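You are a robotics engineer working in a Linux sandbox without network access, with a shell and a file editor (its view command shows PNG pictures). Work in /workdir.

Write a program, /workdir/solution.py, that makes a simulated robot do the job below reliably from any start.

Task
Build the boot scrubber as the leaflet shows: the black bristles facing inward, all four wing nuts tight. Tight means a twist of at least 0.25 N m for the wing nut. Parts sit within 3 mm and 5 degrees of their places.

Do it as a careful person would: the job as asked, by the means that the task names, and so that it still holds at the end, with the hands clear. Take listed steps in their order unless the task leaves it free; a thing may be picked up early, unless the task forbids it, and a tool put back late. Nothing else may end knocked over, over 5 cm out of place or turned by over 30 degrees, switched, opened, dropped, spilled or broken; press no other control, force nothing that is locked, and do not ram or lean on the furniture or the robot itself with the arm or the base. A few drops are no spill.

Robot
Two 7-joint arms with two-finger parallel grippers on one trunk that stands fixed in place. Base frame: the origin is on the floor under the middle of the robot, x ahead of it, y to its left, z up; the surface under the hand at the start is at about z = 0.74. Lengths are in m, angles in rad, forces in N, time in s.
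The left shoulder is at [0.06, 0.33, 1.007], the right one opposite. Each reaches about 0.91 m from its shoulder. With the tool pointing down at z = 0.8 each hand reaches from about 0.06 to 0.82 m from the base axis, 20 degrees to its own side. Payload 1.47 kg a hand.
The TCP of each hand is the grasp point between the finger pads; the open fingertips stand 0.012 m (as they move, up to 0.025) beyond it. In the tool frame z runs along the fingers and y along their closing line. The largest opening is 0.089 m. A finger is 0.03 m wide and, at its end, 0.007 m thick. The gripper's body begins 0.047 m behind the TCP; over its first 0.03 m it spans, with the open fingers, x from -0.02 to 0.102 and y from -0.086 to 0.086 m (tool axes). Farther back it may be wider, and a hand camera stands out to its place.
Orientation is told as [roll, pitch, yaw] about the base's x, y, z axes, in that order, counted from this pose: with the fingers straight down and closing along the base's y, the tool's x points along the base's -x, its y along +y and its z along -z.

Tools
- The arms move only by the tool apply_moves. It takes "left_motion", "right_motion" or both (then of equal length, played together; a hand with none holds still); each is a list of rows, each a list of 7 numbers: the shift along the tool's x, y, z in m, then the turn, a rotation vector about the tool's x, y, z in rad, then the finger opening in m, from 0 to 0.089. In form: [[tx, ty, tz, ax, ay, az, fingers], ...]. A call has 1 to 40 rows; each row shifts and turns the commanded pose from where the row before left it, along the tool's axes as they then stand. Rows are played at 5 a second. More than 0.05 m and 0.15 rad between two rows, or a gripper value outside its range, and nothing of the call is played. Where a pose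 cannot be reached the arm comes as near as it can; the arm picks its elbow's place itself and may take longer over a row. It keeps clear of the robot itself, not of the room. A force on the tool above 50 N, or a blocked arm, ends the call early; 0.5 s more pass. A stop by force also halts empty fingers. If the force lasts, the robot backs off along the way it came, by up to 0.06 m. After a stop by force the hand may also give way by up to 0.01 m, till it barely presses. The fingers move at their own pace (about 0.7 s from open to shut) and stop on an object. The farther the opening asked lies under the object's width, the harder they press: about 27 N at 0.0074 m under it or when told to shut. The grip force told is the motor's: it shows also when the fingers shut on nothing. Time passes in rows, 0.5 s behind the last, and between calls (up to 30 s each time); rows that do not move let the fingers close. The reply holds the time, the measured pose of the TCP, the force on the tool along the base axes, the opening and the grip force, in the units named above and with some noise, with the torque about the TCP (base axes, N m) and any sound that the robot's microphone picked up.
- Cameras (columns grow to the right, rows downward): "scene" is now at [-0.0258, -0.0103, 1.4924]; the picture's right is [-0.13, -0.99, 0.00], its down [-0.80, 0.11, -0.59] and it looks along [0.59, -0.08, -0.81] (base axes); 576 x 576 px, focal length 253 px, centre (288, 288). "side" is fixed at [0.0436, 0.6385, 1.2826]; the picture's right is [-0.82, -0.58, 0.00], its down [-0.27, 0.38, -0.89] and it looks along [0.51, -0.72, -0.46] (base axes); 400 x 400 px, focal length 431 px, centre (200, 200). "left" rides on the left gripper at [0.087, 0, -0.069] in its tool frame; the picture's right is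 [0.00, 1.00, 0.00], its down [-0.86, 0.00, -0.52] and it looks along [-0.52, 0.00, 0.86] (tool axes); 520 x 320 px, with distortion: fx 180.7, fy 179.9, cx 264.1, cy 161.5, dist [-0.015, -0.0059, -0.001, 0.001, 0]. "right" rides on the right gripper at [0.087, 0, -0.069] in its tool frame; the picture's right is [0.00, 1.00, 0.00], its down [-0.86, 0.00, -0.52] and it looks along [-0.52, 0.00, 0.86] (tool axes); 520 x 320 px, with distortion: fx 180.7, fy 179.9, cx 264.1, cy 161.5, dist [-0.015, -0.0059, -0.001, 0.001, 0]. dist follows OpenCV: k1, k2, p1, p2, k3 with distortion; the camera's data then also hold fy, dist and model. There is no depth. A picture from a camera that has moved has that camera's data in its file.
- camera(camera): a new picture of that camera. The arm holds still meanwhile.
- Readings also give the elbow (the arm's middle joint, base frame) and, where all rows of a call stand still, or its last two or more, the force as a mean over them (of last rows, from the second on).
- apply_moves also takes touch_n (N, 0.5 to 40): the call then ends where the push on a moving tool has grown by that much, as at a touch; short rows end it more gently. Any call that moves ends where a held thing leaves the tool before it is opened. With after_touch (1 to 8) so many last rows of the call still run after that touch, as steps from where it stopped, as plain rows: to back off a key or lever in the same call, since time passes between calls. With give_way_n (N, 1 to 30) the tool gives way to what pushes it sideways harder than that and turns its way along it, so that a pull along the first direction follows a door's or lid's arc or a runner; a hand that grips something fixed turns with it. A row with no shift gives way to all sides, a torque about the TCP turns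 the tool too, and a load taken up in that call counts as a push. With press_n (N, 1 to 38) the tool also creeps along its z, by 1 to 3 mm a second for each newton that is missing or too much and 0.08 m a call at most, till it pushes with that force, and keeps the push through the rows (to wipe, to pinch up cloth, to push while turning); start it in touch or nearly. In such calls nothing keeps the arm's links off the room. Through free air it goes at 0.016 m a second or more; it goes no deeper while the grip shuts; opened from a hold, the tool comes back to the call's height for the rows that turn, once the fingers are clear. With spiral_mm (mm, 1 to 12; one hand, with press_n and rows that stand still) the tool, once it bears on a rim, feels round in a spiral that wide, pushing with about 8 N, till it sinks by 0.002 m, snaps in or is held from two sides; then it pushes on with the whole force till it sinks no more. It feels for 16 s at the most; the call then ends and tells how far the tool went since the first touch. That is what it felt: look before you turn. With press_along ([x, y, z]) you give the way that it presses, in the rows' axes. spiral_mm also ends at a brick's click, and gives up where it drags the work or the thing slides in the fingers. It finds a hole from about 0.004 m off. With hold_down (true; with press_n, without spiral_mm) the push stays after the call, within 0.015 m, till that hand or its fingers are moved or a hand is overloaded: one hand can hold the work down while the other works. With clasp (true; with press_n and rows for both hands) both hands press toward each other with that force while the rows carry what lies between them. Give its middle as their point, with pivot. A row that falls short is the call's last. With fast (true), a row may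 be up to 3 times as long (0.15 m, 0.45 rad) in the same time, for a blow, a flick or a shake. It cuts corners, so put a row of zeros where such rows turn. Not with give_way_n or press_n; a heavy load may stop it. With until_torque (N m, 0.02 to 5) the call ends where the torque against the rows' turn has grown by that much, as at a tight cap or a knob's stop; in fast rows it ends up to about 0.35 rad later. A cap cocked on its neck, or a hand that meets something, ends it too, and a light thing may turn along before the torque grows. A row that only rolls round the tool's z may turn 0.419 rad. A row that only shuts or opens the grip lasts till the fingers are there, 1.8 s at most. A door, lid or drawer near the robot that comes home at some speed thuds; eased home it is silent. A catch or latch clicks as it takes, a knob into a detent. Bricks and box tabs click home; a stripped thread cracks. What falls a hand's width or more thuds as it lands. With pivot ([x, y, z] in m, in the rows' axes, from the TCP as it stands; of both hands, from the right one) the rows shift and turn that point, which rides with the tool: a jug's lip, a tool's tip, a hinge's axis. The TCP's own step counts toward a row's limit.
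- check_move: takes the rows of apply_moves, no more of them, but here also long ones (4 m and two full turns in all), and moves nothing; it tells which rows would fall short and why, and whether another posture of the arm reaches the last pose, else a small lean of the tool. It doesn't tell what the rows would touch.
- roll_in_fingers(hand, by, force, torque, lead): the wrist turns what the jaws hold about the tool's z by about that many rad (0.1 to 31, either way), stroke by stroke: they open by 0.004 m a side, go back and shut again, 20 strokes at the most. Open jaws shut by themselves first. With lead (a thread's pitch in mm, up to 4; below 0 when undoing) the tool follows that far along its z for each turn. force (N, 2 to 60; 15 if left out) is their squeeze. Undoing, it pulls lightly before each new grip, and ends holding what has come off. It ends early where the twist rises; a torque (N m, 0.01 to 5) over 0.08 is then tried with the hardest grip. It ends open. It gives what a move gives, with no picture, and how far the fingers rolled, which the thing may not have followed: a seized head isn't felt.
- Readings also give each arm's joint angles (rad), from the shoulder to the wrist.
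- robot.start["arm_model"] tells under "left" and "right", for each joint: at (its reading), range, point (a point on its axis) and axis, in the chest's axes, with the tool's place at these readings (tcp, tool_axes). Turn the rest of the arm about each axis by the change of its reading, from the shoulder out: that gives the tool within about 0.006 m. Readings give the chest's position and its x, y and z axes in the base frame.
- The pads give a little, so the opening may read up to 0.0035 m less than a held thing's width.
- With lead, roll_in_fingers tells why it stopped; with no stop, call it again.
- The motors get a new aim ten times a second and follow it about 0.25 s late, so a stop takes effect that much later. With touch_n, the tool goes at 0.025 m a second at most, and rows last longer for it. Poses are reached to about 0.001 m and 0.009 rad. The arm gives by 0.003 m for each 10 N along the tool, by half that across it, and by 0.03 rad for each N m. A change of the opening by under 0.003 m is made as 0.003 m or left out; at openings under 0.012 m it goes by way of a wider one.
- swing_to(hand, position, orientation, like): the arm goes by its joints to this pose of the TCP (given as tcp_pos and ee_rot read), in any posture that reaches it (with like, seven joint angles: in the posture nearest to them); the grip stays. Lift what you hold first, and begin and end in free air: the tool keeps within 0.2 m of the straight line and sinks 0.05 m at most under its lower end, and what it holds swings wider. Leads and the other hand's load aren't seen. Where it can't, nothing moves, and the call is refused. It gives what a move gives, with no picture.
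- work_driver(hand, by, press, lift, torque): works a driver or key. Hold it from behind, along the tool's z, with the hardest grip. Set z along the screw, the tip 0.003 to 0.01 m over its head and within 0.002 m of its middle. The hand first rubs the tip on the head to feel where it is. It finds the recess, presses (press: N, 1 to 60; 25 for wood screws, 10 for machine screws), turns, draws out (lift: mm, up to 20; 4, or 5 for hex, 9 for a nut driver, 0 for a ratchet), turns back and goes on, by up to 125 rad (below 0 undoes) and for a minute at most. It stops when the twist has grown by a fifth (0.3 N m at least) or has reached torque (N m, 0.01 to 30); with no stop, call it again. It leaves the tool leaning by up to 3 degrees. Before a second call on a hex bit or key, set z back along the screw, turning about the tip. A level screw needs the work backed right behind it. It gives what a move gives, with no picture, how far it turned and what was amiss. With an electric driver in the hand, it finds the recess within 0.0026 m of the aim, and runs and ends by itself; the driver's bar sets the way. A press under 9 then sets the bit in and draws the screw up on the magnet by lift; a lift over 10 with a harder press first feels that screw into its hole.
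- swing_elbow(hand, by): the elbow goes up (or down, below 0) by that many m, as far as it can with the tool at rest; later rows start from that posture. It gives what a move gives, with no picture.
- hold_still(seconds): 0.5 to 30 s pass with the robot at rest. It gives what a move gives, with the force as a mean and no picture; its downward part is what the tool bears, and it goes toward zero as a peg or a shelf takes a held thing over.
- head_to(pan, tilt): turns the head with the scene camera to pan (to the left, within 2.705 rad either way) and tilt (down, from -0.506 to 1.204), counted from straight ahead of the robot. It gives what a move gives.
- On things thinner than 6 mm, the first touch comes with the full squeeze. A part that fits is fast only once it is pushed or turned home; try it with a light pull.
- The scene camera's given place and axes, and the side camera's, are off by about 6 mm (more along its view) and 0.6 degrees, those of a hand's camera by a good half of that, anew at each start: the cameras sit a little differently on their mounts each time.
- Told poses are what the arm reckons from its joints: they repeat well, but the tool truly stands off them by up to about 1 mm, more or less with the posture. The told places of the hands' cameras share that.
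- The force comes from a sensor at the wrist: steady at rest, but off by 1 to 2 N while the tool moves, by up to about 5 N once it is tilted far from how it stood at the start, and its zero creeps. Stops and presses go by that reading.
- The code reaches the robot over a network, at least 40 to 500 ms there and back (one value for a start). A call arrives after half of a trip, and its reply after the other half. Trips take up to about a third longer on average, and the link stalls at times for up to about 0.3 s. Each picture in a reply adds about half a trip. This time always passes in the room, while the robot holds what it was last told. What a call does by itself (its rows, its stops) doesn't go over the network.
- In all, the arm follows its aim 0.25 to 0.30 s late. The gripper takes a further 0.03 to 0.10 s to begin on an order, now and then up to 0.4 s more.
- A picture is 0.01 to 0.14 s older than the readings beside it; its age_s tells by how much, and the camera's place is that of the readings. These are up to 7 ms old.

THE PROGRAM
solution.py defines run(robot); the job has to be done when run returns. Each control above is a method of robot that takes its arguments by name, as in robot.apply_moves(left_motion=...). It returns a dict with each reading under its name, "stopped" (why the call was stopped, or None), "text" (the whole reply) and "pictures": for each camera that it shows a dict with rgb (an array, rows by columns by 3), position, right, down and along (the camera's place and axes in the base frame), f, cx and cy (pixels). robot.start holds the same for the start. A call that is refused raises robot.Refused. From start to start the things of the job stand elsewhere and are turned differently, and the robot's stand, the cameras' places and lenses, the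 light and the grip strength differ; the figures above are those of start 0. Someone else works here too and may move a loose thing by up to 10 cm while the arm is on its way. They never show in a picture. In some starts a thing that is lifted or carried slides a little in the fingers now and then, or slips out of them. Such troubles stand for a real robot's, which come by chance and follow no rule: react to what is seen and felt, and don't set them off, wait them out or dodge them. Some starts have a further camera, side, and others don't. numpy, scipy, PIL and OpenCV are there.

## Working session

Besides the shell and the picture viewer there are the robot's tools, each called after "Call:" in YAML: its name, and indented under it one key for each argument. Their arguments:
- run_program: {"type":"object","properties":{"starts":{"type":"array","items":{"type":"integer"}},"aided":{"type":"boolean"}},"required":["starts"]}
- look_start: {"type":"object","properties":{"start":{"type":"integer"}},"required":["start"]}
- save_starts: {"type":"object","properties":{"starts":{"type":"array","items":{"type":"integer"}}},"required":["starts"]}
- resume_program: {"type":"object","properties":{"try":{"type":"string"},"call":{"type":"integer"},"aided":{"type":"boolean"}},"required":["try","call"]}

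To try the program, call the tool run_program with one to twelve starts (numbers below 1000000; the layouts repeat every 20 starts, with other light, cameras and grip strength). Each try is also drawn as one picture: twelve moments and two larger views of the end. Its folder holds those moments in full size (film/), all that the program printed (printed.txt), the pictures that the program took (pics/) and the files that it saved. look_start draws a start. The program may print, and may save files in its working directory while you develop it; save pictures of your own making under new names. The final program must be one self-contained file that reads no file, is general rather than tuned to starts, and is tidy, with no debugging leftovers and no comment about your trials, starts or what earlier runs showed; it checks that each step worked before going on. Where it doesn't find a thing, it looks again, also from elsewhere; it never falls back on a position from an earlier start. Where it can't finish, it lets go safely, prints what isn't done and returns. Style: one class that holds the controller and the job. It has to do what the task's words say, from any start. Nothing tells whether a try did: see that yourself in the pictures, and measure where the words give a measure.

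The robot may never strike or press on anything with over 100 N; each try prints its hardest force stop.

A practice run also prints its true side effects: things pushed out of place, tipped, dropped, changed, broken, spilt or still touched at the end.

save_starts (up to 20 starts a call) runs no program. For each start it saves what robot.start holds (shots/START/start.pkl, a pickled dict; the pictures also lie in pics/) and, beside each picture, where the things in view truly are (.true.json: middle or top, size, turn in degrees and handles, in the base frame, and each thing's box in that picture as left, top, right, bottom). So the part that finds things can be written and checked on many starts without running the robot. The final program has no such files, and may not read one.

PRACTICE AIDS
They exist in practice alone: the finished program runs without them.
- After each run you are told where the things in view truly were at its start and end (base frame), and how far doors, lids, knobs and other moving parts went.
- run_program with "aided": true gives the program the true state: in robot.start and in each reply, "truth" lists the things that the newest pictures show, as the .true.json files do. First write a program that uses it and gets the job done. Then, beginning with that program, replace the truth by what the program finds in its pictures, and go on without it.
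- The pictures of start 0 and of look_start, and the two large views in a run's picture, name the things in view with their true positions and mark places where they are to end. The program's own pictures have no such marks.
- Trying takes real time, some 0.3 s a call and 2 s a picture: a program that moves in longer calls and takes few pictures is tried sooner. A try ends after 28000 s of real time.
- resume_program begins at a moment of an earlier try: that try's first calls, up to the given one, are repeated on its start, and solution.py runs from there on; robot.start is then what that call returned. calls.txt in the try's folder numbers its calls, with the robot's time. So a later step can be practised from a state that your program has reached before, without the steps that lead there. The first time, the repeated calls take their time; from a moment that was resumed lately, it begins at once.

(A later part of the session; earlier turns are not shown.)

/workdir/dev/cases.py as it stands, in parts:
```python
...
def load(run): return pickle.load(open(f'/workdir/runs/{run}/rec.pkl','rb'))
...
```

Call:
run_program:
  starts: [4,15,10,11,6,9]
  aided: true

```text
start 4: the program ran to its end; ended at 489 s after 218 calls; force stops 0; side effects: none; picture: runs/013_start4/film.png
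truly, at the start (base frame, m): scrubber frame middle [0.442, 0.019, 0.794], turned -89.0 degrees; sole brush middle [0.458, 0.239, 0.761], turned -88.0 degrees; side brush middle [0.445, 0.377, 0.76], turned 126.0 degrees; sole brush middle [0.481, -0.171, 0.761], turned -92.0 degrees; side brush middle [0.429, -0.357, 0.76], turned -168.0 degrees; mud bar middle [0.287, 0.277, 0.766], turned -87.0 degrees; wing nut middle [0.325, -0.296, 0.759], turned 173.0 degrees; wing nut middle [0.291, 0.018, 0.751], turned -78.0 degrees; wing nut middle [0.253, -0.203, 0.751], turned -78.0 degrees; wing nut middle [0.353, -0.393, 0.748], turned 77.0 degrees; slotted rest middle [0.287, 0.277, 0.748], turned -87.0 degrees; peg board middle [0.303, -0.276, 0.748], turned -92.0 degrees
truly, at the end (base frame, m): scrubber frame middle [0.442, 0.019, 0.794], turned -89.0 degrees; sole brush middle [0.616, 0.356, 0.761], turned -88.0 degrees; side brush middle [0.454, 0.417, 0.76], turned 12.0 degrees; sole brush middle [0.481, -0.171, 0.761], turned -92.0 degrees; side brush middle [0.429, -0.357, 0.76], turned -168.0 degrees; mud bar middle [0.287, 0.277, 0.766], turned -87.0 degrees; wing nut middle [0.343, -0.5, 0.751], turned 86.0 degrees; wing nut middle [0.301, 0.426, 0.751], turned -179.0 degrees; wing nut middle [0.253, -0.203, 0.751], turned -78.0 degrees; wing nut middle [0.353, -0.393, 0.748], turned 77.0 degrees; hand brush middle [0.834, 0.51, 0.779], turned -84.0 degrees; slotted rest middle [0.287, 0.277, 0.748], turned -87.0 degrees; peg board middle [0.303, -0.276, 0.748], turned -92.0 degrees; scrubber leaflet middle [0.758, 0.004, 0.873], turned -89.0 degrees

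start 15: the program ran to its end; ended at 410 s after 190 calls; force stops 0; side effects: none; picture: runs/013_start15/film.png
truly, at the start (base frame, m): scrubber frame middle [0.546, 0.072, 0.794], turned -93.0 degrees; sole brush middle [0.624, 0.303, 0.761], turned -82.0 degrees; side brush middle [0.551, 0.394, 0.76], turned -97.0 degrees; sole brush middle [0.596, -0.144, 0.761], turned -73.0 degrees; side brush middle [0.607, -0.305, 0.76], turned -147.0 degrees; mud bar middle [0.393, 0.325, 0.766], turned -102.0 degrees; wing nut middle [0.389, 0.131, 0.751], turned 134.0 degrees; wing nut middle [0.48, -0.382, 0.751], turned -101.0 degrees; wing nut middle [0.458, -0.219, 0.748], turned 93.0 degrees; wing nut middle [0.336, -0.226, 0.751], turned 91.0 degrees; slotted rest middle [0.393, 0.325, 0.748], turned -102.0 degrees; peg board middle [0.407, -0.203, 0.748], turned -95.0 degrees
truly, at the end (base frame, m): scrubber frame middle [0.546, 0.072, 0.794], turned -93.0 degrees; sole brush middle [0.69, 0.538, 0.761], turned -47.0 degrees; side brush middle [0.551, 0.394, 0.76], turned -97.0 degrees; sole brush middle [0.596, -0.144, 0.761], turned -73.0 degrees; side brush middle [0.581, -0.464, 0.76], turned -110.0 degrees; mud bar middle [0.393, 0.325, 0.766], turned -102.0 degrees; wing nut middle [0.389, 0.131, 0.751], turned 134.0 degrees; wing nut middle [0.52, -0.357, 0.751], turned 151.0 degrees; wing nut middle [0.495, -0.27, 0.751], turned 60.0 degrees; wing nut middle [0.412, -0.361, 0.748], turned 179.0 degrees; hand brush middle [0.934, 0.56, 0.779], turned -84.0 degrees; slotted rest middle [0.393, 0.325, 0.748], turned -102.0 degrees; peg board middle [0.407, -0.203, 0.748], turned -95.0 degrees

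start 10: the program ran to its end; ended at 92 s after 34 calls; force stops 0; side effects: none; picture: runs/013_start10/film.png
truly, at the start (base frame, m): scrubber frame middle [0.394, 0.133, 0.794], turned -89.0 degrees; sole brush middle [0.451, 0.328, 0.761], turned -94.0 degrees; side brush middle [0.502, 0.421, 0.76], turned -92.0 degrees; sole brush middle [0.438, -0.057, 0.761], turned -89.0 degrees; side brush middle [0.405, -0.264, 0.76], turned -2.0 degrees; mud bar middle [0.304, 0.443, 0.766], turned -89.0 degrees; wing nut middle [0.253, 0.022, 0.751], turned 86.0 degrees; wing nut middle [0.347, -0.185, 0.749], turned -90.0 degrees; wing nut middle [0.259, -0.184, 0.751], turned -164.0 degrees; wing nut middle [0.52, -0.28, 0.751], turned 94.0 degrees; slotted rest middle [0.304, 0.443, 0.748], turned -89.0 degrees; scrubber leaflet middle [0.678, 0.027, 0.873], turned -95.0 degrees; peg board middle [0.305, -0.2, 0.748], turned -89.0 degrees
truly, at the end (base frame, m): scrubber frame middle [0.394, 0.133, 0.794], turned -89.0 degrees; sole brush middle [0.451, 0.328, 0.761], turned -94.0 degrees; side brush middle [0.502, 0.421, 0.76], turned -92.0 degrees; sole brush middle [0.438, -0.057, 0.761], turned -89.0 degrees; side brush middle [0.405, -0.264, 0.76], turned -2.0 degrees; mud bar middle [0.304, 0.443, 0.766], turned -89.0 degrees; wing nut middle [0.253, 0.022, 0.751], turned 86.0 degrees; wing nut middle [0.347, -0.185, 0.749], turned -90.0 degrees; wing nut middle [0.259, -0.184, 0.751], turned -164.0 degrees; wing nut middle [0.52, -0.28, 0.751], turned 94.0 degrees; peg board middle [0.305, -0.2, 0.748], turned -89.0 degrees; slotted rest middle [0.304, 0.443, 0.748], turned -89.0 degrees
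ply_moves", **{hand + "_motion": rows[first:first + 40]}, **options)["stopped"]
              ~~~~~~~~~^^^^^^^^^^^^^^^^^^^^^^^^^^^^^^^^^^^^^^^^^^^^^^^^^^^^^^^^^^^^^^^^^^^^^^^^
  File "solution.py", line 774, in call
    reply = getattr(self.robot, control)(**arguments)
  File "solution.py", line 1461, in g
    try: r = f(**k)
             ~^^^^^
           ~~~~~~~~~~~~^^
Refused: row 8 steps farther than a row can; nothing moved

start 11: the program ran to its end; ended at 361 s after 201 calls; force stops 0; side effects: none; picture: runs/013_start11/film.png
truly, at the start (base frame, m): scrubber frame middle [0.639, 0.086, 0.794], turned 88.0 degrees; sole brush middle [0.612, 0.497, 0.761], turned 83.0 degrees; side brush middle [0.626, 0.294, 0.76], turned -101.0 degrees; sole brush middle [0.67, -0.192, 0.761], turned -76.0 degrees; side brush middle [0.626, -0.323, 0.76], turned 110.0 degrees; mud bar middle [0.467, 0.265, 0.766], turned -72.0 degrees; wing nut middle [0.44, 0.038, 0.751], turned 19.0 degrees; wing nut middle [0.531, -0.122, 0.751], turned 67.0 degrees; wing nut middle [0.401, -0.13, 0.749], turned -95.0 degrees; wing nut middle [0.405, -0.021, 0.751], turned -27.0 degrees; peg board middle [0.447, -0.203, 0.748], turned -92.0 degrees; slotted rest middle [0.467, 0.265, 0.748], turned -72.0 degrees
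truly, at the end (base frame, m): scrubber frame middle [0.639, 0.086, 0.794], turned 88.0 degrees; sole brush middle [0.666, 0.518, 0.761], turned 83.0 degrees; side brush middle [0.596, 0.316, 0.76], turned -94.0 degrees; sole brush middle [0.67, -0.192, 0.761], turned -76.0 degrees; side brush middle [0.626, -0.323, 0.76], turned 110.0 degrees; mud bar middle [0.467, 0.265, 0.766], turned -72.0 degrees; wing nut middle [0.44, 0.038, 0.751], turned 19.0 degrees; wing nut middle [0.547, -0.13, 0.751], turned 149.0 degrees; wing nut middle [0.45, -0.405, 0.751], turned -178.0 degrees; wing nut middle [0.44, 0.157, 0.751], turned -76.0 degrees; hand brush middle [0.984, 0.56, 0.779], turned -84.0 degrees; slotted rest middle [0.467, 0.265, 0.748], turned -72.0 degrees

start 6: the program ran to its end; ended at 363 s after 203 calls; force stops 0; side effects: none; picture: runs/013_start6/film.png
truly, at the start (base frame, m): scrubber frame middle [0.561, 0.03, 0.794], turned -90.0 degrees; sole brush middle [0.614, 0.236, 0.761], turned -107.0 degrees; side brush middle [0.647, 0.352, 0.76], turned 78.0 degrees; sole brush middle [0.599, -0.196, 0.761], turned 93.0 degrees; side brush middle [0.688, -0.343, 0.76], turned -22.0 degrees; mud bar middle [0.447, 0.312, 0.766], turned -94.0 degrees; wing nut middle [0.393, -0.093, 0.751], turned 125.0 degrees; wing nut middle [0.419, -0.366, 0.754], turned 24.0 degrees; wing nut middle [0.543, -0.266, 0.751], turned 45.0 degrees; wing nut middle [0.573, -0.469, 0.751], turned -5.0 degrees; peg board middle [0.437, -0.264, 0.748], turned -80.0 degrees; slotted rest middle [0.447, 0.312, 0.748], turned -94.0 degrees
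truly, at the end (base frame, m): scrubber frame middle [0.561, 0.03, 0.794], turned -90.0 degrees; sole brush middle [0.614, 0.236, 0.761], turned -107.0 degrees; side brush middle [0.656, 0.372, 0.76], turned 103.0 degrees; sole brush middle [0.544, 0.603, 0.761], turned 119.0 degrees; side brush middle [0.688, -0.343, 0.76], turned -22.0 degrees; mud bar middle [0.447, 0.312, 0.766], turned -94.0 degrees; wing nut middle [0.568, -0.3, 0.749], turned 164.0 degrees; wing nut middle [0.449, -0.449, 0.751], turned -150.0 degrees; wing nut middle [0.562, -0.352, 0.751], turned 55.0 degrees; wing nut middle [0.573, -0.469, 0.751], turned -5.0 degrees; slotted rest middle [0.447, 0.312, 0.748], turned -94.0 degrees; peg board middle [0.437, -0.264, 0.748], turned -80.0 degrees; hand brush middle [0.984, 0.51, 0.779], turned -84.0 degrees

start 9: the program ran to its end; ended at 522 s after 230 calls; force stops 0; side effects: none; picture: runs/013_start9/film.png
truly, at the start (base frame, m): scrubber frame middle [0.488, 0.031, 0.794], turned -96.0 degrees; sole brush middle [0.564, 0.249, 0.761], turned -98.0 degrees; side brush middle [0.434, 0.407, 0.76], turned -7.0 degrees; sole brush middle [0.485, -0.176, 0.761], turned -87.0 degrees; side brush middle [0.508, -0.283, 0.76], turned -77.0 degrees; mud bar middle [0.349, 0.294, 0.766], turned -96.0 degrees; wing nut middle [0.384, -0.365, 0.754], turned -18.0 degrees; wing nut middle [0.318, -0.015, 0.751], turned 93.0 degrees; wing nut middle [0.438, -0.407, 0.751], turned -31.0 degrees; wing nut middle [0.495, -0.387, 0.751], turned -106.0 degrees; peg board middle [0.349, -0.255, 0.748], turned -90.0 degrees; slotted rest middle [0.349, 0.294, 0.748], turned -96.0 degrees; scrubber leaflet middle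 [0.747, -0.081, 0.873], turned -86.0 degrees
truly, at the end (base frame, m): scrubber frame middle [0.488, 0.031, 0.794], turned -96.0 degrees; sole brush middle [0.564, 0.249, 0.761], turned -98.0 degrees; side brush middle [0.425, 0.515, 0.76], turned 90.0 degrees; sole brush middle [0.642, -0.44, 0.761], turned 60.0 degrees; side brush middle [0.56, -0.303, 0.76], turned -75.0 degrees; mud bar middle [0.349, 0.294, 0.766], turned -96.0 degrees; wing nut middle [0.384, -0.365, 0.754], turned -18.0 degrees; wing nut middle [0.318, -0.015, 0.751], turned 93.0 degrees; wing nut middle [0.424, -0.425, 0.751], turned -27.0 degrees; wing nut middle [0.52, -0.504, 0.751], turned -58.0 degrees; peg board middle [0.349, -0.255, 0.748], turned -90.0 degrees; scrubber leaflet middle [0.747, -0.081, 0.873], turned -86.0 degrees; slotted rest middle [0.349, 0.294, 0.748], turned -96.0 degrees
```

```bash
cd /workdir; cat > dev/lr.sh <<'E'
# lr.sh RUN FROM TO [width]: brief log
awk -v a=$2 -v b=$3 '$1>=a && $1<=b' /workdir/runs/$1/log.txt | grep -v "STOP\|plan_mounting = plan\|plan_relay = plan\|> insert\| play \|carry_to = True\|pick = True\|recognise = <\|track = True\|spot =\|frame = True\|survey\|TRUTH\|CURVE\|seat_of = None\|twist_felt" | sed 's/ cpu[0-9.]*//; s/sole brush/SO/g; s/side brush/SI/g; s/wing nut/N/g; s/mud bar/B/g; s/0\.\([0-9]\{3\}\)[0-9]/.\1/g; s/\.[0-9]\([ >]\)/\1/g; s/  */ /g; s/ sup .*//; s/> pick [A-Z]*<[^>]*>/PICK/; s/measure_hold/mh/; s/ = True//' | cut -c1-${4:-170}
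E
for s in 4 15 11; do echo == $s; sh dev/lr.sh 013_start$s 0 999; done
```

```text
== 4
 34 p 14 91 recognise = None
 42 p 18 105 inspect N<.324 -.295 .748 y-7 t0> ERR[-0 0 0.1] tt0
 42 p 18 105 RESULT upright after 0
 47 p 20 120 inspect N<.290 .017 .740 y-78 t0> ERR[-0 -0 0.3] tt0
 47 p 20 120 RESULT upright after 0
 52 p 22 136 inspect N<.252 -.202 .740 y-78 t0> ERR[-0 0 -0.2] tt0
 52 p 22 136 RESULT upright after 0
 56 p 24 144 inspect N<.323 -.295 .747 y-7 t1> ERR[-1 0 -0.6] tt0
 56 p 24 144 RESULT upright after 0
 56 p 24 144 TOPPLE
 60 p 26 152 inspect N<.324 -.295 .748 y-6 t0> ERR[-0 0 0.4] tt0
 62 p 26 152 PICK plan(right c0 seatNone ax1 w0.018 op0.032 gc0 <.324 -.295 .777 y-6 t180> tw3 -> <.325 -.475 .769 y0 t180> tw2.6)
 69 p 28 162 mh N<.324 -.295 .768 y-7 t0> hold<-.000 -.000 -.028 y180 t0> ERR[-0 0 0.8] tt0
 77 p 30 184 inspect N<.346 -.504 .753 y77 t124> ERR[-0 0 -0.3] tt124
 78 p 30 184 PICK plan(right c9 seatNone ax0 w0.041 op0.055 gc0 <.358 -.506 .764 y-12 t179> tw2 -> <.350 -.493 .767 y-90 t145> tw4.6)
 86 p 32 196 mh N<.346 -.504 .773 y78 t124> hold<.013 -.000 -.012 y-90 t124> ERR[-0 0 -1.2] tt124
 91 p 32 212 set_down = None N<.350 -.489 .751 y-0 t89>
 95 p 34 221 inspect N<.353 -.490 .749 y-4 t91> ERR[-0 1. -0. ] tt90
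 98 p 34 221 PICK plan(right c3 seatNone ax0 w0.041 op0.055 gc0 <.351 -.509 .767 y-94 t168> tw4 -> <.338 -.503 .769 y3 t129> tw1.8)
 106 p 36 236 mh N<.353 -.491 .768 y-3 t92> hold<.014 .000 -.021 y-92 t80> ERR[ 0 -1 0.3] tt90
 111 p 36 252 set_down = None N<.345 -.500 .745 y90 t29>
 115 p 38 262 inspect N<.343 -.499 .741 y-94 t0> ERR[0 0 0.7] tt0
 115 p 38 262 RESULT upright after 2
 115 p 38 262 TOPPLE
 120 p 40 279 inspect N<.290 .017 .740 y-77 t0> ERR[-0 -0 -0.2] tt0
 121 p 40 279 PICK plan(left c1 seatNone ax0 w0.041 op0.055 gc0 <.290 .017 .768 y12 t180> tw4 -> <.275 .100 .767 y180 t180> tw0.8)
 128 p 42 293 mh N<.291 .018 .761 y-77 t0> hold<-.000 .000 -.027 y90 t0> ERR[1 0 1.7] tt0
 129 p 42 293 CHECK left hand would fall short: row 3 (row 3: joint 1 at its end (1 is at the shoulder); short by 0.02 m and 0.314 rad; another posture of the arm reaches
 138 p 44 320 inspect N<.263 .063 .753 y-7 t125> ERR[ 0 0 -0.6] tt124
 139 p 44 320 PICK plan(left c10 seatNone ax0 w0.041 op0.055 gc0 <.262 .051 .764 y-97 t177> tw2 -> <.268 .050 .767 y-0 t144> tw4.5)
 147 p 46 335 mh N<.264 .064 .772 y-8 t124> hold<.013 .000 -.012 y-90 t125> ERR[ 0 -0 -0.8] tt124
 152 p 46 352 set_down = None N<.263 .049 .750 y89 t90>
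 156 p 48 359 inspect N<.263 .047 .750 y92 t100> ERR[-1 0 -0.7] tt90
 158 p 48 359 PICK plan(left c5 seatNone ax0 w0.041 op0.055 gc0 <.282 .048 .766 y2 t168> tw4 -> <.303 .439 .767 y-94 t119> tw0.6)
 166 p 50 373 mh N<.265 .047 .769 y92 t92> hold<.013 .000 -.020 y-86 t81> ERR[0 0 0.2] tt90
 172 p 50 394 set_down = None N<.300 .428 .745 y0 t21>
 176 p 52 403 inspect N<.300 .426 .740 y1 t0> ERR[-0 0 -0.4] tt0
 176 p 52 403 RESULT upright after 2
 176 p 52 403 TOPPLE
 180 p 54 410 inspect SI<.452 .366 .739 y35 t0> ERR[-0 0 -0.4] tt0
 181 p 54 410 PICK plan(left c0 seatNone ax1 w0.056 op0.082 gc0 <.444 .377 .767 y-144 t180> tw0 -> <.475 .425 .767 y-120 t180> tw0.8)
 188 p 56 426 mh SI<.452 .366 .760 y35 t0> hold<-.000 -.014 -.027 y-0 t0> ERR[-0 -0 0. ] tt0
 197 p 58 453 inspect SI<.440 .414 .739 y-77 t0> ERR[-0. 0 -0.4] tt0
 197 p 58 453 RESULT upright after 0
 197 p 58 453 TOPPLE
 201 p 60 460 inspect SO<.457 .239 .739 y-178 t0> ERR[-0 0 -0.4] tt0
 202 p 60 460 PICK plan(left c0 seatNone ax1 w0.044 op0.068 gc0 <.457 .239 .784 y1 t180> tw3 -> <.625 .375 .784 y-120 t180> tw1.0)
 210 p 62 473 mh SO<.457 .239 .758 y-178 t0> hold<-.000 -.000 -.044 y0 t0> ERR[-0 0 -1.2] tt0
 218 p 64 489 inspect SO<.615 .355 .739 y-178 t0> ERR[-0 -0 -0.5] tt0
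 218 p 64 489 RESULT upright after 0
 218 p 64 489 END []
== 15
 34 p 14 92 inspect N<.336 -.225 .739 y90 t0> ERR[ 0 0 -1.3] tt0
 34 p 14 92 RESULT upright after 0
 38 p 16 99 inspect N<.480 -.382 .739 y78 t0> ERR[ 0 -0 -1.2] tt0
 38 p 16 99 RESULT upright after 0
 43 p 18 115 inspect N<.388 .131 .739 y-46 t0> ERR[-0 0 -1. ] tt0
 43 p 18 115 RESULT upright after 0
 48 p 20 129 inspect N<.450 -.220 .750 y92 t125> ERR[ 1 -0 -3.4] tt124
 49 p 20 129 PICK plan(right c9 seatNone ax0 w0.041 op0.055 gc0 <.463 -.219 .761 y2 t178> tw3 -> <.496 -.268 .767 y-60 t144> tw4.7)
 57 p 22 142 mh N<.449 -.219 .771 y93 t125> hold<.011 .000 -.012 y-90 t125> ERR[-0 -0 -1.5] tt124
 62 p 22 158 set_down = None N<.495 -.266 .751 y30 t90>
 66 p 24 167 inspect N<.493 -.267 .748 y33 t94> ERR[ 0. -0 -1.4] tt90
 68 p 24 167 PICK plan(right c4 seatNone ax0 w0.041 op0.055 gc0 <.503 -.283 .765 y-56 t168> tw4 -> <.490 -.266 .768 y-33 t126> tw4.4)
 78 p 26 183 mh N<.492 -.268 .768 y35 t93> hold<.014 .000 -.021 y-88 t83> ERR[ 0 -1 -1.6] tt90
 83 p 26 197 set_down = None N<.496 -.273 .744 y59 t29>
 87 p 28 205 inspect N<.495 -.270 .739 y59 t0> ERR[ 0 -0 -1. ] tt0
 87 p 28 205 RESULT upright after 2
 87 p 28 205 TOPPLE
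 91 p 30 213 inspect N<.336 -.225 .739 y91 t0> ERR[ 0 0 -0.9] tt0
 92 p 30 213 PICK plan(right c0 seatNone ax0 w0.041 op0.055 gc0 <.336 -.225 .767 y1 t180> tw3 -> <.400 -.400 .767 y-90 t180> tw4.5)
 99 p 32 225 mh N<.336 -.226 .759 y89 t0> hold<-.000 .000 -.027 y-90 t0> ERR[ 0 -0 -1.1] tt0
 107 p 34 245 inspect N<.481 -.383 .739 y-101 t0> ERR[ 1 -1 -1.3] tt0
 107 p 34 245 RESULT upright after 0
 107 p 34 245 TOPPLE
 111 p 36 251 inspect N<.481 -.383 .739 y78 t0> ERR[ 1 -1 -0.6] tt0
 112 p 36 251 PICK plan(right c0 seatNone ax0 w0.041 op0.055 gc0 <.481 -.383 .767 y-11 t180> tw3 -> <.525 -.425 .767 y-90 t180> tw4.5)
 120 p 38 262 mh N<.481 -.383 .759 y78 t0> hold<-.000 .000 -.028 y-90 t0> ERR[ 1. -0 -0.8] tt1
 128 p 40 285 inspect N<.522 -.347 .748 y-2 t93> ERR[ 0 -0 -1.1] tt90
 130 p 40 285 PICK plan(right c3 seatNone ax0 w0.041 op0.055 gc0 <.521 -.362 .764 y-92 t179> tw4 -> <.518 -.360 .764 y60 t117> tw1.5)
 138 p 42 301 mh N<.520 -.348 .768 y-2 t93> hold<.014 .000 -.015 y-90 t93> ERR[-0 -2. 0.3] tt90
 144 p 42 321 set_down = None N<.522 -.355 .745 y149 t29>
 148 p 44 330 inspect N<.520 -.357 .739 y-28 t0> ERR[ 0 -0 -1.3] tt0
 148 p 44 330 RESULT upright after 1
 148 p 44 330 TOPPLE
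 152 p 46 336 inspect SI<.618 -.297 .738 y123 t0> ERR[ 0 -0 -1.3] tt0
 153 p 46 336 PICK plan(right c0 seatNone ax1 w0.056 op0.082 gc0 <.607 -.305 .766 y-56 t180> tw4 -> <.600 -.375 .767 y-120 t180> tw5.2)
 160 p 48 346 mh SI<.619 -.297 .758 y123 t0> hold<.000 -.014 -.028 y0 t0> ERR[ 0 -0 -1.3] tt0
 161 p 48 346 CHECK right hand would fall short: row 4 (row 4: the arm is stretched; short by 0.006 m and 0.14 rad; no clear posture reaches the last pose from here; it d
 169 p 50 367 inspect SI<.585 -.452 .738 y160 t0> ERR[-0. -1 -1.4] tt0
 169 p 50 367 RESULT upright after 0
 169 p 50 367 TOPPLE
 174 p 52 380 inspect SO<.623 .304 .739 y8 t0> ERR[-0 1. -0.6] tt0
 175 p 52 380 PICK plan(left c0 seatNone ax1 w0.044 op0.068 gc0 <.623 .304 .783 y8 t180> tw3 -> <.675 .550 .784 y-0 t180> tw2.8)
 182 p 54 391 mh SO<.624 .303 .758 y7 t0> hold<-.000 .000 -.045 y180 t0> ERR[-0 0 -1.4] tt0
 190 p 56 410 inspect SO<.688 .538 .738 y42 t0> ERR[-1 0 -1.3] tt0
 190 p 56 410 RESULT upright after 0
 190 p 56 410 END []
== 11
 34 p 14 89 inspect N<.531 -.121 .740 y67 t0> ERR[0. 0 0.2] tt0
 34 p 14 89 RESULT upright after 0
 38 p 16 96 inspect N<.404 -.020 .741 y-27 t0> ERR[-0 0 0.9] tt0
 38 p 16 96 RESULT upright after 0
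 43 p 18 111 inspect N<.439 .037 .740 y-161 t0> ERR[-0 -0 -0.2] tt0
 43 p 18 111 RESULT upright after 0
 48 p 20 126 inspect N<.411 -.130 .749 y-94 t94> ERR[ 0 -0. -0.2] tt90
 51 p 20 126 PICK plan(right c4 seatNone ax0 w0.041 op0.055 gc0 <.392 -.129 .766 y175 t168> tw0 -> <.446 -.412 .768 y86 t126> tw1.0)
 60 p 22 142 mh N<.410 -.130 .769 y-95 t94> hold<.014 .000 -.021 y-87 t82> ERR[ 0 0. -0.9] tt90
 65 p 22 159 set_down = None N<.450 -.403 .744 y-179 t30>
 69 p 24 169 inspect N<.450 -.405 .740 y-176 t0> ERR[ 0 -0 0. ] tt0
 69 p 24 169 RESULT upright after 1
 69 p 24 169 TOPPLE
 73 p 26 175 inspect N<.532 -.121 .741 y-113 t0> ERR[1. 0 1.4] tt0
 74 p 26 175 PICK plan(right c0 seatNone ax0 w0.041 op0.055 gc0 <.532 -.121 .769 y-23 t180> tw4 -> <.525 -.225 .767 y90 t180> tw1.8)
 81 p 28 185 mh N<.532 -.122 .761 y-112 t0> hold<-.000 .000 -.028 y90 t0> ERR[ 1. -0 2. ] tt0
 89 p 30 208 inspect N<.522 -.193 .749 y-173 t94> ERR[ 0 0 -0.5] tt90
 91 p 30 208 PICK plan(right c4 seatNone ax0 w0.041 op0.055 gc0 <.520 -.174 .766 y96 t168> tw1 -> <.547 -.137 .768 y64 t125> tw1.9)
 99 p 32 222 mh N<.522 -.193 .769 y-172 t95> hold<.014 -.000 -.021 y-92 t83> ERR[ 0 -0 -0.9] tt90
 104 p 32 236 set_down = None N<.548 -.128 .744 y149 t29>
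 108 p 34 243 inspect N<.547 -.129 .740 y148 t0> ERR[0 0 0.2] tt0
 108 p 34 243 RESULT upright after 1
 108 p 34 243 TOPPLE
 112 p 36 250 inspect N<.404 -.021 .740 y-27 t0> ERR[-0 -0 -0.1] tt0
 113 p 36 250 CHECK right hand would fall short: row 4, 5 (row 4: joint 1 at its end (1 is at the shoulder); short by 0.011 m and 0.035 rad; another posture of the arm re
 114 p 36 250 CHECK right hand would fall short: row 6, 7 (row 6: joint 1 at its end (1 is at the shoulder); short by 0.011 m and 0.035 rad; another posture of the arm re
 115 p 36 250 CHECK right hand would fall short: row 2, 3 (row 2: joint 1 at its end (1 is at the shoulder); short by 0.011 m and 0.035 rad; another posture of the arm re
 116 p 36 250 CHECK left hand would fall short: row 3, 4, 5 (row 3: the arm would meet the other arm; short by 0.043 m and 0.192 rad; another posture of the arm reaches t
 117 p 36 250 CHECK left hand would fall short: row 3, 4 (row 3: the arm would meet the other arm; short by 0.112 m and 0.105 rad; another posture of the arm reaches the 
 118 p 36 250 CHECK left hand would fall short: row 3, 4 (row 3: the arm would meet the other arm; short by 0.112 m and 0.192 rad; another posture of the arm reaches the 
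 121 p 36 250 CHECK right hand would fall short: row 4, 5 (row 4: joint 1 at its end (1 is at the shoulder); short by 0.011 m and 0.035 rad; another posture of the arm re
 122 p 36 250 CHECK right hand would fall short: row 6, 7 (row 6: joint 1 at its end (1 is at the shoulder); short by 0.011 m and 0.035 rad; another posture of the arm re
 123 p 36 250 CHECK right hand would fall short: row 2, 3 (row 2: joint 1 at its end (1 is at the shoulder); short by 0.011 m and 0.035 rad; another posture of the arm re
 124 p 36 250 CHECK left hand would fall short: row 3, 4, 5 (row 3: the arm would meet the other arm; short by 0.112 m and 0.384 rad; another posture of the arm reaches t
 125 p 36 250 CHECK left hand would fall short: row 3, 4, 5, 6, 7, 8, 9, 10 (row 3: the arm would meet the other arm; short by 0.004 m and 0.017 rad; no clear posture rea
 126 p 36 250 CHECK left hand would fall short: row 3, 4, 5, 6, 7, 8, 9 (row 3: the arm would meet the other arm; short by 0.088 m and 0.087 rad; no clear posture reaches
 127 p 36 250 CHECK left hand would fall short: row 3, 4 (row 3: the arm would meet the other arm; short by 0.073 m and 0.122 rad; another posture of the arm reaches the 
 128 p 36 250 CHECK left hand would fall short: row 3, 4, 5 (row 3: the arm would meet the other arm; short by 0.043 m and 0.192 rad; another posture of the arm reaches t
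 129 p 36 250 CHECK left hand would fall short: row 3, 4 (row 3: the arm would meet the other arm; short by 0.112 m and 0.105 rad; another posture of the arm reaches the 
 130 p 36 250 CHECK left hand would fall short: row 3, 4 (row 3: the arm would meet the other arm; short by 0.112 m and 0.192 rad; another posture of the arm reaches the 
 131 p 36 250 CHECK left hand would fall short: row 3, 4, 5 (row 3: the arm would meet the other arm; short by 0.146 m and 0.262 rad; another posture of the arm reaches t
 132 p 36 250 CHECK left hand would fall short: row 3, 4, 5, 6, 7, 8 (row 3: the arm would meet the other arm; short by 0.055 m and 0.244 rad; another posture of the arm 
 133 p 36 250 CHECK left hand would fall short: row 3, 4, 5 (row 3: the arm would meet the other arm; short by 0.126 m and 0.105 rad; another posture of the arm reaches t
 134 p 36 250 CHECK right hand would fall short: row 4, 5 (row 4: joint 1 at its end (1 is at the shoulder); short by 0.011 m and 0.035 rad; another posture of the arm re
 135 p 36 250 CHECK right hand would fall short: row 6, 7 (row 6: joint 1 at its end (1 is at the shoulder); short by 0.011 m and 0.035 rad; another posture of the arm re
 136 p 36 250 CHECK right hand would fall short: row 2, 3 (row 2: joint 1 at its end (1 is at the shoulder); short by 0.011 m and 0.035 rad; another posture of the arm re
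 137 p 36 250 CHECK left hand would fall short: row 3, 4, 5, 6 (row 3: the arm would meet the other arm; short by 0.043 m and 0.192 rad; another posture of the arm reache
 138 p 36 250 CHECK left hand would fall short: row 3, 4 (row 3: the arm would meet the other arm; short by 0.112 m and 0.105 rad; another posture of the arm reaches the 
 139 p 36 250 CHECK left hand would fall short: row 3, 4 (row 3: the arm would meet the other arm; short by 0.112 m and 0.192 rad; another posture of the arm reaches the 
 140 p 36 250 CHECK left hand would fall short: row 3, 4, 5 (row 3: the arm would meet the other arm; short by 0.112 m and 0.384 rad; another posture of the arm reaches t
 141 p 36 250 CHECK left hand would fall short: row 3, 4, 5 (row 3: the arm would meet the other arm; short by 0.112 m and 0.401 rad; another posture of the arm reaches t
 142 p 36 250 CHECK left hand would fall short: row 3, 4, 5, 6 (row 3: the arm would meet the other arm; short by 0.043 m and 0.192 rad; another posture of the arm reache
 143 p 36 250 CHECK left hand would fall short: row 3, 4 (row 3: the arm would meet the other arm; short by 0.112 m and 0.105 rad; another posture of the arm reaches the 
 144 p 36 250 CHECK left hand would fall short: row 3, 4 (row 3: the arm would meet the other arm; short by 0.112 m and 0.192 rad; another posture of the arm reaches the 
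 144 p 36 250 PICK plan(right c1 seatNone ax1 w0.018 op0.032 gc0 <.407 -.022 .771 y152 t168> tw1 -> <.450 .121 .771 y90 t168> tw2.4)
 152 p 38 270 mh N<.405 -.021 .760 y-26 t0> hold<.002 .000 -.031 y-0 t11> ERR[ 0 -0 -0.6] tt1
 161 p 40 294 inspect N<.439 .156 .740 y-75 t0> ERR[-0 -0 0.1] tt0
 161 p 40 294 RESULT upright after 0
 161 p 40 294 TOPPLE
 165 p 42 302 inspect SI<.628 .307 .739 y168 t0> ERR[ 0. -0 -0.4] tt0
 166 p 42 302 PICK plan(left c0 seatNone ax1 w0.056 op0.082 gc0 <.626 .293 .767 y-11 t180> tw3 -> <.600 .350 .767 y-120 t180> tw1.0)
 173 p 44 313 mh SI<.629 .306 .759 y168 t0> hold<.000 -.013 -.028 y0 t0> ERR[ 0 -0 -0.5] tt0
 181 p 46 329 inspect SI<.597 .329 .739 y176 t0> ERR[ 0 -0 -0.3] tt0
 181 p 46 329 RESULT upright after 0
 181 p 46 329 TOPPLE
 185 p 48 336 inspect SO<.611 .496 .740 y-6 t0> ERR[-0 -0 0.2] tt0
 186 p 48 336 PICK plan(left c0 seatNone ax1 w0.044 op0.068 gc0 <.611 .496 .784 y-6 t180> tw2 -> <.675 .500 .784 y-0 t180> tw2.9)
 193 p 50 345 mh SO<.611 .497 .759 y-6 t0> hold<.000 .000 -.045 y179 t0> ERR[ 0 0 -0.9] tt0
 201 p 52 361 inspect SO<.666 .518 .739 y172 t0> ERR[ 0 0 -0.4] tt0
 201 p 52 361 RESULT upright after 0
 201 p 52 361 END []
```

```bash
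cd /workdir; for s in 6 9; do echo == $s; sh dev/lr.sh 013_start$s 0 150 | grep -v CHECK; done; grep -c CHECK runs/013_start{6,9}/log.txt; tail -32 runs/013_start10/log.txt | grep -v "^  *[~^]*$" | cut -c1-150 | head -24; python - <<'E'
import pickle,numpy as np
np.set_printoptions(precision=3,suppress=True,linewidth=150)
st,rec,c=pickle.load(open('runs/013_start10/rec.pkl','rb'))
for n,k,r in rec[-3:]:
    if isinstance(r,dict): print(n,r.get('left_tcp_pos'),r.get('left_ee_rot'),r.get('right_tcp_pos'),r.get('right_ee_rot'))
    else: print(list(k)); print(np.array(list(k.values())[0])[:12])
for j in st['arm_model']['right']['joints'] if 'joints' in st['arm_model']['right'] else [st['arm_model']['right']]: print(j)
E
```

```text
== 6
 34 p 14 96 inspect N<.395 -.093 .740 y-55 t0> ERR[ 2. -0 -0.3] tt0
 34 p 14 96 RESULT upright after 0
 38 p 16 106 inspect N<.543 -.267 .740 y44 t0> ERR[ 0 -1 -0.1] tt0
 38 p 16 106 RESULT upright after 0
 42 p 18 114 inspect N<.574 -.470 .740 y175 t0> ERR[ 1. -1 -0.1] tt0
 42 p 18 114 RESULT upright after 0
 46 p 20 122 inspect N<.425 -.366 .744 y-156 t34> ERR[ 0 -1 -1.1] tt35
 49 p 20 122 PICK plan(right c2 seatNone ax1 w0.018 op0.032 gc0 <.406 -.369 .771 y20 t166> tw2 -> <.450 -.450 .773 y-150 t157> tw5.3)
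 56 p 22 137 mh N<.425 -.367 .765 y-156 t34> hold<-.012 .000 -.031 y0 t22> ERR[ 0 -0 0.5] tt36
 62 p 22 156 set_down = None N<.450 -.450 .740 y30 t0>
 66 p 24 163 inspect N<.449 -.450 .740 y30 t0> ERR[ 0 -1 0.3] tt0
 66 p 24 163 RESULT upright after 1
 66 p 24 163 TOPPLE
 70 p 26 172 inspect N<.394 -.092 .740 y-55 t0> ERR[1 0 0. ] tt0
 71 p 26 172 PICK plan(right c0 seatNone ax0 w0.041 op0.055 gc0 <.394 -.092 .768 y34 t180> tw3 -> <.550 -.350 .767 y90 t180> tw1.5)
 79 p 28 184 mh N<.395 -.092 .761 y-55 t0> hold<-.000 .000 -.028 y90 t0> ERR[1 0 0.7] tt0
 87 p 30 201 inspect N<.544 -.267 .741 y44 t0> ERR[ 1 -1 1.2] tt0
 87 p 30 201 RESULT upright after 0
 87 p 30 201 TOPPLE
 91 p 32 208 inspect N<.543 -.267 .740 y45 t0> ERR[ 0 -1. 0.1] tt0
 93 p 32 208 PICK plan(right c0 seatNone ax1 w0.018 op0.032 gc0 <.543 -.267 .769 y45 t180> tw2 -> <.550 -.375 .769 y0 t180> tw3.1)
 100 p 34 218 mh N<.544 -.266 .760 y44 t0> hold<.000 -.000 -.029 y180 t0> ERR[ 0 -0 0.4] tt0
 108 p 36 239 inspect N<.562 -.353 .740 y-125 t0> ERR[ 0 -1. -0.4] tt0
 108 p 36 239 RESULT upright after 0
 108 p 36 239 TOPPLE
 113 p 38 254 inspect SI<.643 .338 .740 y-11 t0> ERR[-0 0 0. ] tt0
 114 p 38 254 PICK plan(left c0 seatNone ax1 w0.056 op0.082 gc0 <.646 .352 .767 y-11 t180> tw2 -> <.650 .400 .767 y-0 t180> tw3.0)
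 122 p 40 266 mh SI<.643 .338 .759 y-11 t0> hold<.000 .014 -.027 y-179 t0> ERR[-0. -0. -0.5] tt0
 130 p 42 285 inspect SI<.659 .359 .739 y12 t0> ERR[-0 0 -0.3] tt0
 130 p 42 285 RESULT upright after 0
 130 p 42 285 TOPPLE
 135 p 44 305 inspect SO<.600 -.196 .740 y-176 t0> ERR[ 1 -0 -0.1] tt0
== 9
 34 p 14 94 inspect N<.494 -.386 .740 y-105 t0> ERR[-0 0 -0.5] tt0
 34 p 14 94 RESULT upright after 0
 38 p 16 100 inspect N<.438 -.406 .740 y-31 t0> ERR[0 0 0.1] tt0
 38 p 16 100 RESULT upright after 0
 42 p 18 110 inspect N<.317 -.015 .740 y-86 t0> ERR[-0 -0 -0.4] tt0
 42 p 18 110 RESULT upright after 0
 46 p 20 120 inspect N<.438 -.406 .740 y148 t0> ERR[0 0 0.4] tt0
 46 p 20 120 RESULT upright after 0
 46 p 20 120 TOPPLE
 50 p 22 128 inspect N<.495 -.386 .740 y74 t0> ERR[0. 0 0.1] tt0
 51 p 22 128 PICK plan(right c0 seatNone ax0 w0.041 op0.055 gc0 <.495 -.386 .768 y-15 t180> tw3 -> <.525 -.450 .767 y-90 t180> tw4.5)
 59 p 24 142 mh N<.494 -.387 .760 y73 t0> hold<-.000 .000 -.028 y-90 t0> ERR[-0 0 0.5] tt1
 67 p 26 164 inspect N<.517 -.482 .753 y-22 t125> ERR[ 0 0 -0.5] tt124
 69 p 26 164 PICK plan(right c9 seatNone ax0 w0.041 op0.055 gc0 <.512 -.494 .764 y-112 t179> tw4 -> <.525 -.493 .767 y-90 t145> tw4.7)
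 77 p 28 179 mh N<.517 -.482 .771 y-23 t124> hold<.012 .000 -.013 y-90 t125> ERR[-0 0. -1.1] tt124
 82 p 28 193 set_down = None N<.526 -.489 .750 y-0 t90>
 86 p 30 202 inspect N<.527 -.488 .750 y-0 t98> ERR[-0 1. -0.6] tt90
 88 p 30 202 PICK plan(right c4 seatNone ax0 w0.041 op0.055 gc0 <.526 -.507 .766 y-90 t168> tw4 -> <.515 -.510 .767 y34 t122> tw1.7)
 98 p 32 219 mh N<.527 -.489 .768 y-1 t90> hold<.013 -.000 -.021 y-93 t79> ERR[-0 -1. -0.4] tt90
 104 p 32 240 set_down = None N<.522 -.502 .744 y119 t21>
 108 p 34 250 inspect N<.520 -.504 .740 y121 t0> ERR[-0. -0 0.3] tt0
 108 p 34 250 RESULT upright after 2
 108 p 34 250 TOPPLE
 112 p 36 258 inspect N<.438 -.406 .740 y-31 t0> ERR[0 0 0.2] tt0
 113 p 36 258 PICK plan(right c0 seatNone ax0 w0.041 op0.055 gc0 <.438 -.406 .768 y58 t180> tw1 -> <.400 -.450 .767 y90 t180> tw1.2)
 121 p 38 268 mh N<.437 -.407 .760 y-32 t0> hold<.000 .000 -.027 y90 t0> ERR[-0. -0. 0.1] tt1
 129 p 40 289 inspect N<.425 -.438 .751 y134 t103> ERR[-1 -0 0. ] tt90
 131 p 40 289 PICK plan(right c4 seatNone ax0 w0.041 op0.055 gc0 <.437 -.425 .767 y44 t168> tw2 -> <.414 -.436 .766 y55 t117> tw1.3)
 140 p 42 305 mh N<.426 -.438 .769 y136 t92> hold<.012 -.000 -.021 y-88 t82> ERR[ 0 0 -0.3] tt90
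 145 p 42 321 set_down = None N<.423 -.427 .744 y149 t20>
 149 p 44 332 inspect N<.423 -.424 .740 y152 t0> ERR[-0 0 0.2] tt0
 149 p 44 332 RESULT upright after 1
 149 p 44 332 TOPPLE
runs/013_start6/log.txt:50
runs/013_start9/log.txt:0
    self.take_turn(hand)
  File "solution.py", line 851, in take_turn
    self.park("left" if hand == "right" else "right")
  File "solution.py", line 847, in park
    self.travel(hand, upright_tool(hand, (0.24, 0.48 * SIDE[hand], 1.05), 0.9), 0.06)
  File "solution.py", line 843, in travel
    return self.follow(hand, poses[1:] or [goal], opening)
  File "solution.py", line 795, in follow
    return self.play(hand, rows_through(self.tool(hand), [*poses, poses[-1]], opening), **options)
  File "solution.py", line 1517, in _p
    r = _play(self, hand, rows, **o)
  File "solution.py", line 789, in play
    stopped = self.call("apply_moves", **{hand + "_motion": rows[first:first + 40]}, **options)["stopped"]
  File "solution.py", line 774, in call
    reply = getattr(self.robot, control)(**arguments)
  File "solution.py", line 1461, in g
    try: r = f(**k)
Refused: row 8 steps farther than a row can; nothing moved

  34 p 14     91  END []
apply_moves [0.239, 0.4798, 1.0508] [-0.002, -0.002, 1.597] [0.2433, -0.1602, 0.8146] [0.002, -0.002, -2.454]
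camera None None None None
['right_motion']
[[-0.     0.003 -0.003  0.     0.    -0.009  0.06 ]
 [ 0.     0.008 -0.008  0.     0.    -0.028  0.06 ]
 [-0.001  0.015 -0.012  0.     0.    -0.045  0.06 ]
 [-0.004  0.021 -0.016  0.     0.    -0.06   0.06 ]
 [-0.009  0.028 -0.02   0.     0.    -0.073  0.06 ]
 [-0.019  0.032 -0.022  0.     0.    -0.082  0.06 ]
 [-0.03   0.031 -0.024  0.     0.    -0.088  0.06 ]
 [-0.04   0.023 -0.025  0.     0.    -0.09   0.06 ]
 [-0.042  0.011 -0.024  0.     0.    -0.088  0.06 ]
 [-0.037  0.    -0.022  0.     0.    -0.082  0.06 ]
 [-0.029 -0.006 -0.02   0.     0.    -0.073  0.06 ]
 [-0.02  -0.008 -0.016  0.     0.    -0.06   0.06 ]]
{'at': [0.75206, -0.23126, -0.08604, 1.83172, -0.01902, 1.53955, -2.47278], 'range': [[-3.05433, 3.05433], [-2.02458, 2.05949], [-3.05433, 3.05433], [-0.05236, 3.15905], [-3.05433, 3.05433], [-1.65806, 3.10669], [-3.05433, 3.05433]], 'point': [[0.06, -0.33, 0.0], [0.06, -0.33, 0.0], [0.011, -0.3759, 0.2852], [0.0512, -0.3444, 0.2972], [0.3226, -0.1319, 0.3642], [0.3226, -0.1319, 0.3642], [0.3823, -0.0847, 0.2672]], 'axis': [[0.0, 0.0, 1.0], [-0.6831, 0.7303, 0.0], [-0.1674, -0.1565, 0.9734], [-0.6194, 0.7848, 0.0197], [0.7842, 0.6197, -0.0306], [-0.62, 0.7846, 0.0007], [0.0001, 0.0009, -1.0]], 'slides': [False, False, False, False, False, False, False], 'tcp': [0.3823, -0.0845, 0.1174], 'tool_axes': [[-1.0, 0.0001, -0.0001], [0.0001, 1.0, 0.0009], [0.0001, 0.0009, -1.0]]}
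```

```bash
cd /workdir; grep CHECK runs/013_start6/log.txt | cut -c1-210 | awk 'NR%8==1'; grep -h CHECK runs/012_start*/log.txt | cut -c18-120 | sed 's/row [0-9, ]*//g; s/short by.*//' | sort | uniq -c;  python - <<'E'
import pickle,numpy as np,glob
import matplotlib; matplotlib.use('Agg')
E
python - <<'E'
import pickle,numpy as np,glob
np.set_printoptions(precision=2,suppress=True,linewidth=150)
for h in ('left','right'):
    J=[];P=[]
    for f in glob.glob('/workdir/runs/01[23]_start*/rec.pkl'):
        st,rec,c=pickle.load(open(f,'rb'))
        for n,k,r in rec:
            if n=='apply_moves' and isinstance(r,dict) and h+'_motion' in k: J.append(r[h+'_joint angles']); P.append(r[h+'_tcp_pos']+r[h+'_elbow'])
    J=np.array(J);P=np.array(P); print(h,len(J)); print(np.percentile(J,[0,1,50,99,100],axis=0))
    for i in np.argsort(-abs(J[:,0]))[:200:25]: print(J[i],P[i])
E
```

```text
 136 p 44    305   CHECK left hand would fall short: row 4, 5 (row 4: the arm would meet the other arm; short by 0.056 m and 0.122 rad; another posture of the arm reaches the last pose)
 144 p 44    305   CHECK left hand would fall short: row 5, 6, 7, 8, 9 (row 5: the arm would meet the other arm; short by 0.096 m and 0.279 rad; another posture of the arm reaches the last pose)
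 152 p 44    305   CHECK left hand would fall short: row 4, 5 (row 4: the arm would meet the other arm; short by 0.068 m and 0.14 rad; another posture of the arm reaches the last pose)
 160 p 44    305   CHECK left hand would fall short: row 4, 5 (row 4: the arm would meet the other arm; short by 0.067 m and 0.122 rad; another posture of the arm reaches the last pose)
 168 p 44    305   CHECK left hand would fall short: row 4, 5 (row 4: the arm would meet the other arm; short by 0.073 m and 0.14 rad; another posture of the arm reaches the last pose)
 177 p 44    305   CHECK left hand would fall short: row 4, 5 (row 4: the arm would meet the other arm; short by 0.076 m and 0.14 rad; another posture of the arm reaches the last pose)
 185 p 44    305   CHECK left hand would fall short: row 4, 5 (row 4: the arm would meet the other arm; short by 0.076 m and 0.14 rad; another posture of the arm reaches the last pose)
      2    CHECK left hand would fall short: (: the arm would meet the other arm; 
      5    CHECK right hand would fall short: (: the arm would meet the other arm; 
      1    CHECK right hand would fall short: (: the arm would meet the other arm; short
left 919
[[-0.16 -1.83 -2.9   0.58 -1.7   0.51 -2.82]
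 [ 0.07 -1.76 -2.54  0.94 -1.63  0.61 -2.7 ]
 [ 1.97 -1.11 -1.44  2.21 -1.06  1.4   0.36]
 [ 3.02  1.55 -0.11  2.79  1.    2.44  2.88]
 [ 3.06  1.7   0.06  2.86  1.38  2.59  3.06]]
[ 3.06 -1.18 -2.03  1.14 -1.01  1.35 -0.32] [0.65 0.01 0.82 0.34 0.31 1.1 ]
[ 2.94 -0.45 -2.02  2.07 -0.51  0.93  2.75] [ 0.39 -0.04  0.86  0.21  0.31  1.26]
[ 2.88 -1.17 -1.76  1.83 -1.23  1.3   3.06] [ 0.45 -0.05  0.8   0.34  0.35  1.11]
[ 2.74 -1.4  -1.37  1.85 -1.35  1.71  1.23] [ 0.46 -0.01  0.89  0.34  0.39  1.07]
[ 2.65 -1.32 -1.39  1.52 -1.33  1.76  1.12] [0.59 0.09 0.92 0.33 0.42 1.09]
[ 2.59 -1.29 -1.35  2.25 -1.22  1.54  0.03] [0.33 0.   0.88 0.32 0.43 1.1 ]
[ 2.52 -1.32 -1.51  1.98 -1.31  1.53  1.38] [0.48 0.06 0.84 0.32 0.45 1.08]
[ 2.44 -0.93 -1.64  2.44 -0.94  1.05  1.55] [0.29 0.05 0.79 0.28 0.44 1.18]
right 4182
[[-2.62 -1.89 -2.9   0.52 -1.85  0.21 -2.96]
 [ 0.21 -1.71 -2.41  1.07 -1.63  0.45 -2.52]
 [ 2.48 -1.19 -1.46  1.96 -1.18  1.46 -0.37]
 [ 3.01  0.9   0.33  2.91  0.96  1.92  2.78]
 [ 3.07  1.44  2.54  2.95  1.68  2.69  2.98]]
[ 3.07 -1.57 -1.53  1.02 -1.59  1.61  0.55] [ 0.66 -0.01  0.77  0.36 -0.3   1.01]
[ 3.03 -0.89 -2.03  1.54 -0.83  1.24  1.94] [ 0.53  0.04  0.86  0.31 -0.31  1.17]
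[ 3.01 -1.39 -1.57  1.18 -1.4   1.64  0.6 ] [ 0.63  0.01  0.85  0.35 -0.32  1.06]
[ 3.   -0.95 -1.98  1.38 -0.87  1.36  2.6 ] [ 0.58  0.01  0.89  0.32 -0.32  1.16]
[ 2.98 -1.39 -1.51  1.32 -1.41  1.68 -0.92] [ 0.58  0.03  0.86  0.35 -0.33  1.06]
[ 2.97 -1.4  -1.5   1.33 -1.42  1.68 -1.1 ] [ 0.58  0.03  0.86  0.35 -0.33  1.06]
[ 2.97 -1.41 -1.49  1.33 -1.43  1.68 -1.08] [ 0.58  0.03  0.86  0.35 -0.33  1.06]
[ 2.97 -1.41 -1.49  1.33 -1.43  1.68 -1.09] [ 0.58  0.03  0.86  0.35 -0.33  1.06]Traceback (most recent call last):
  File "<stdin>", line 2, in <module>
ModuleNotFoundError: No module named 'matplotlib'
```

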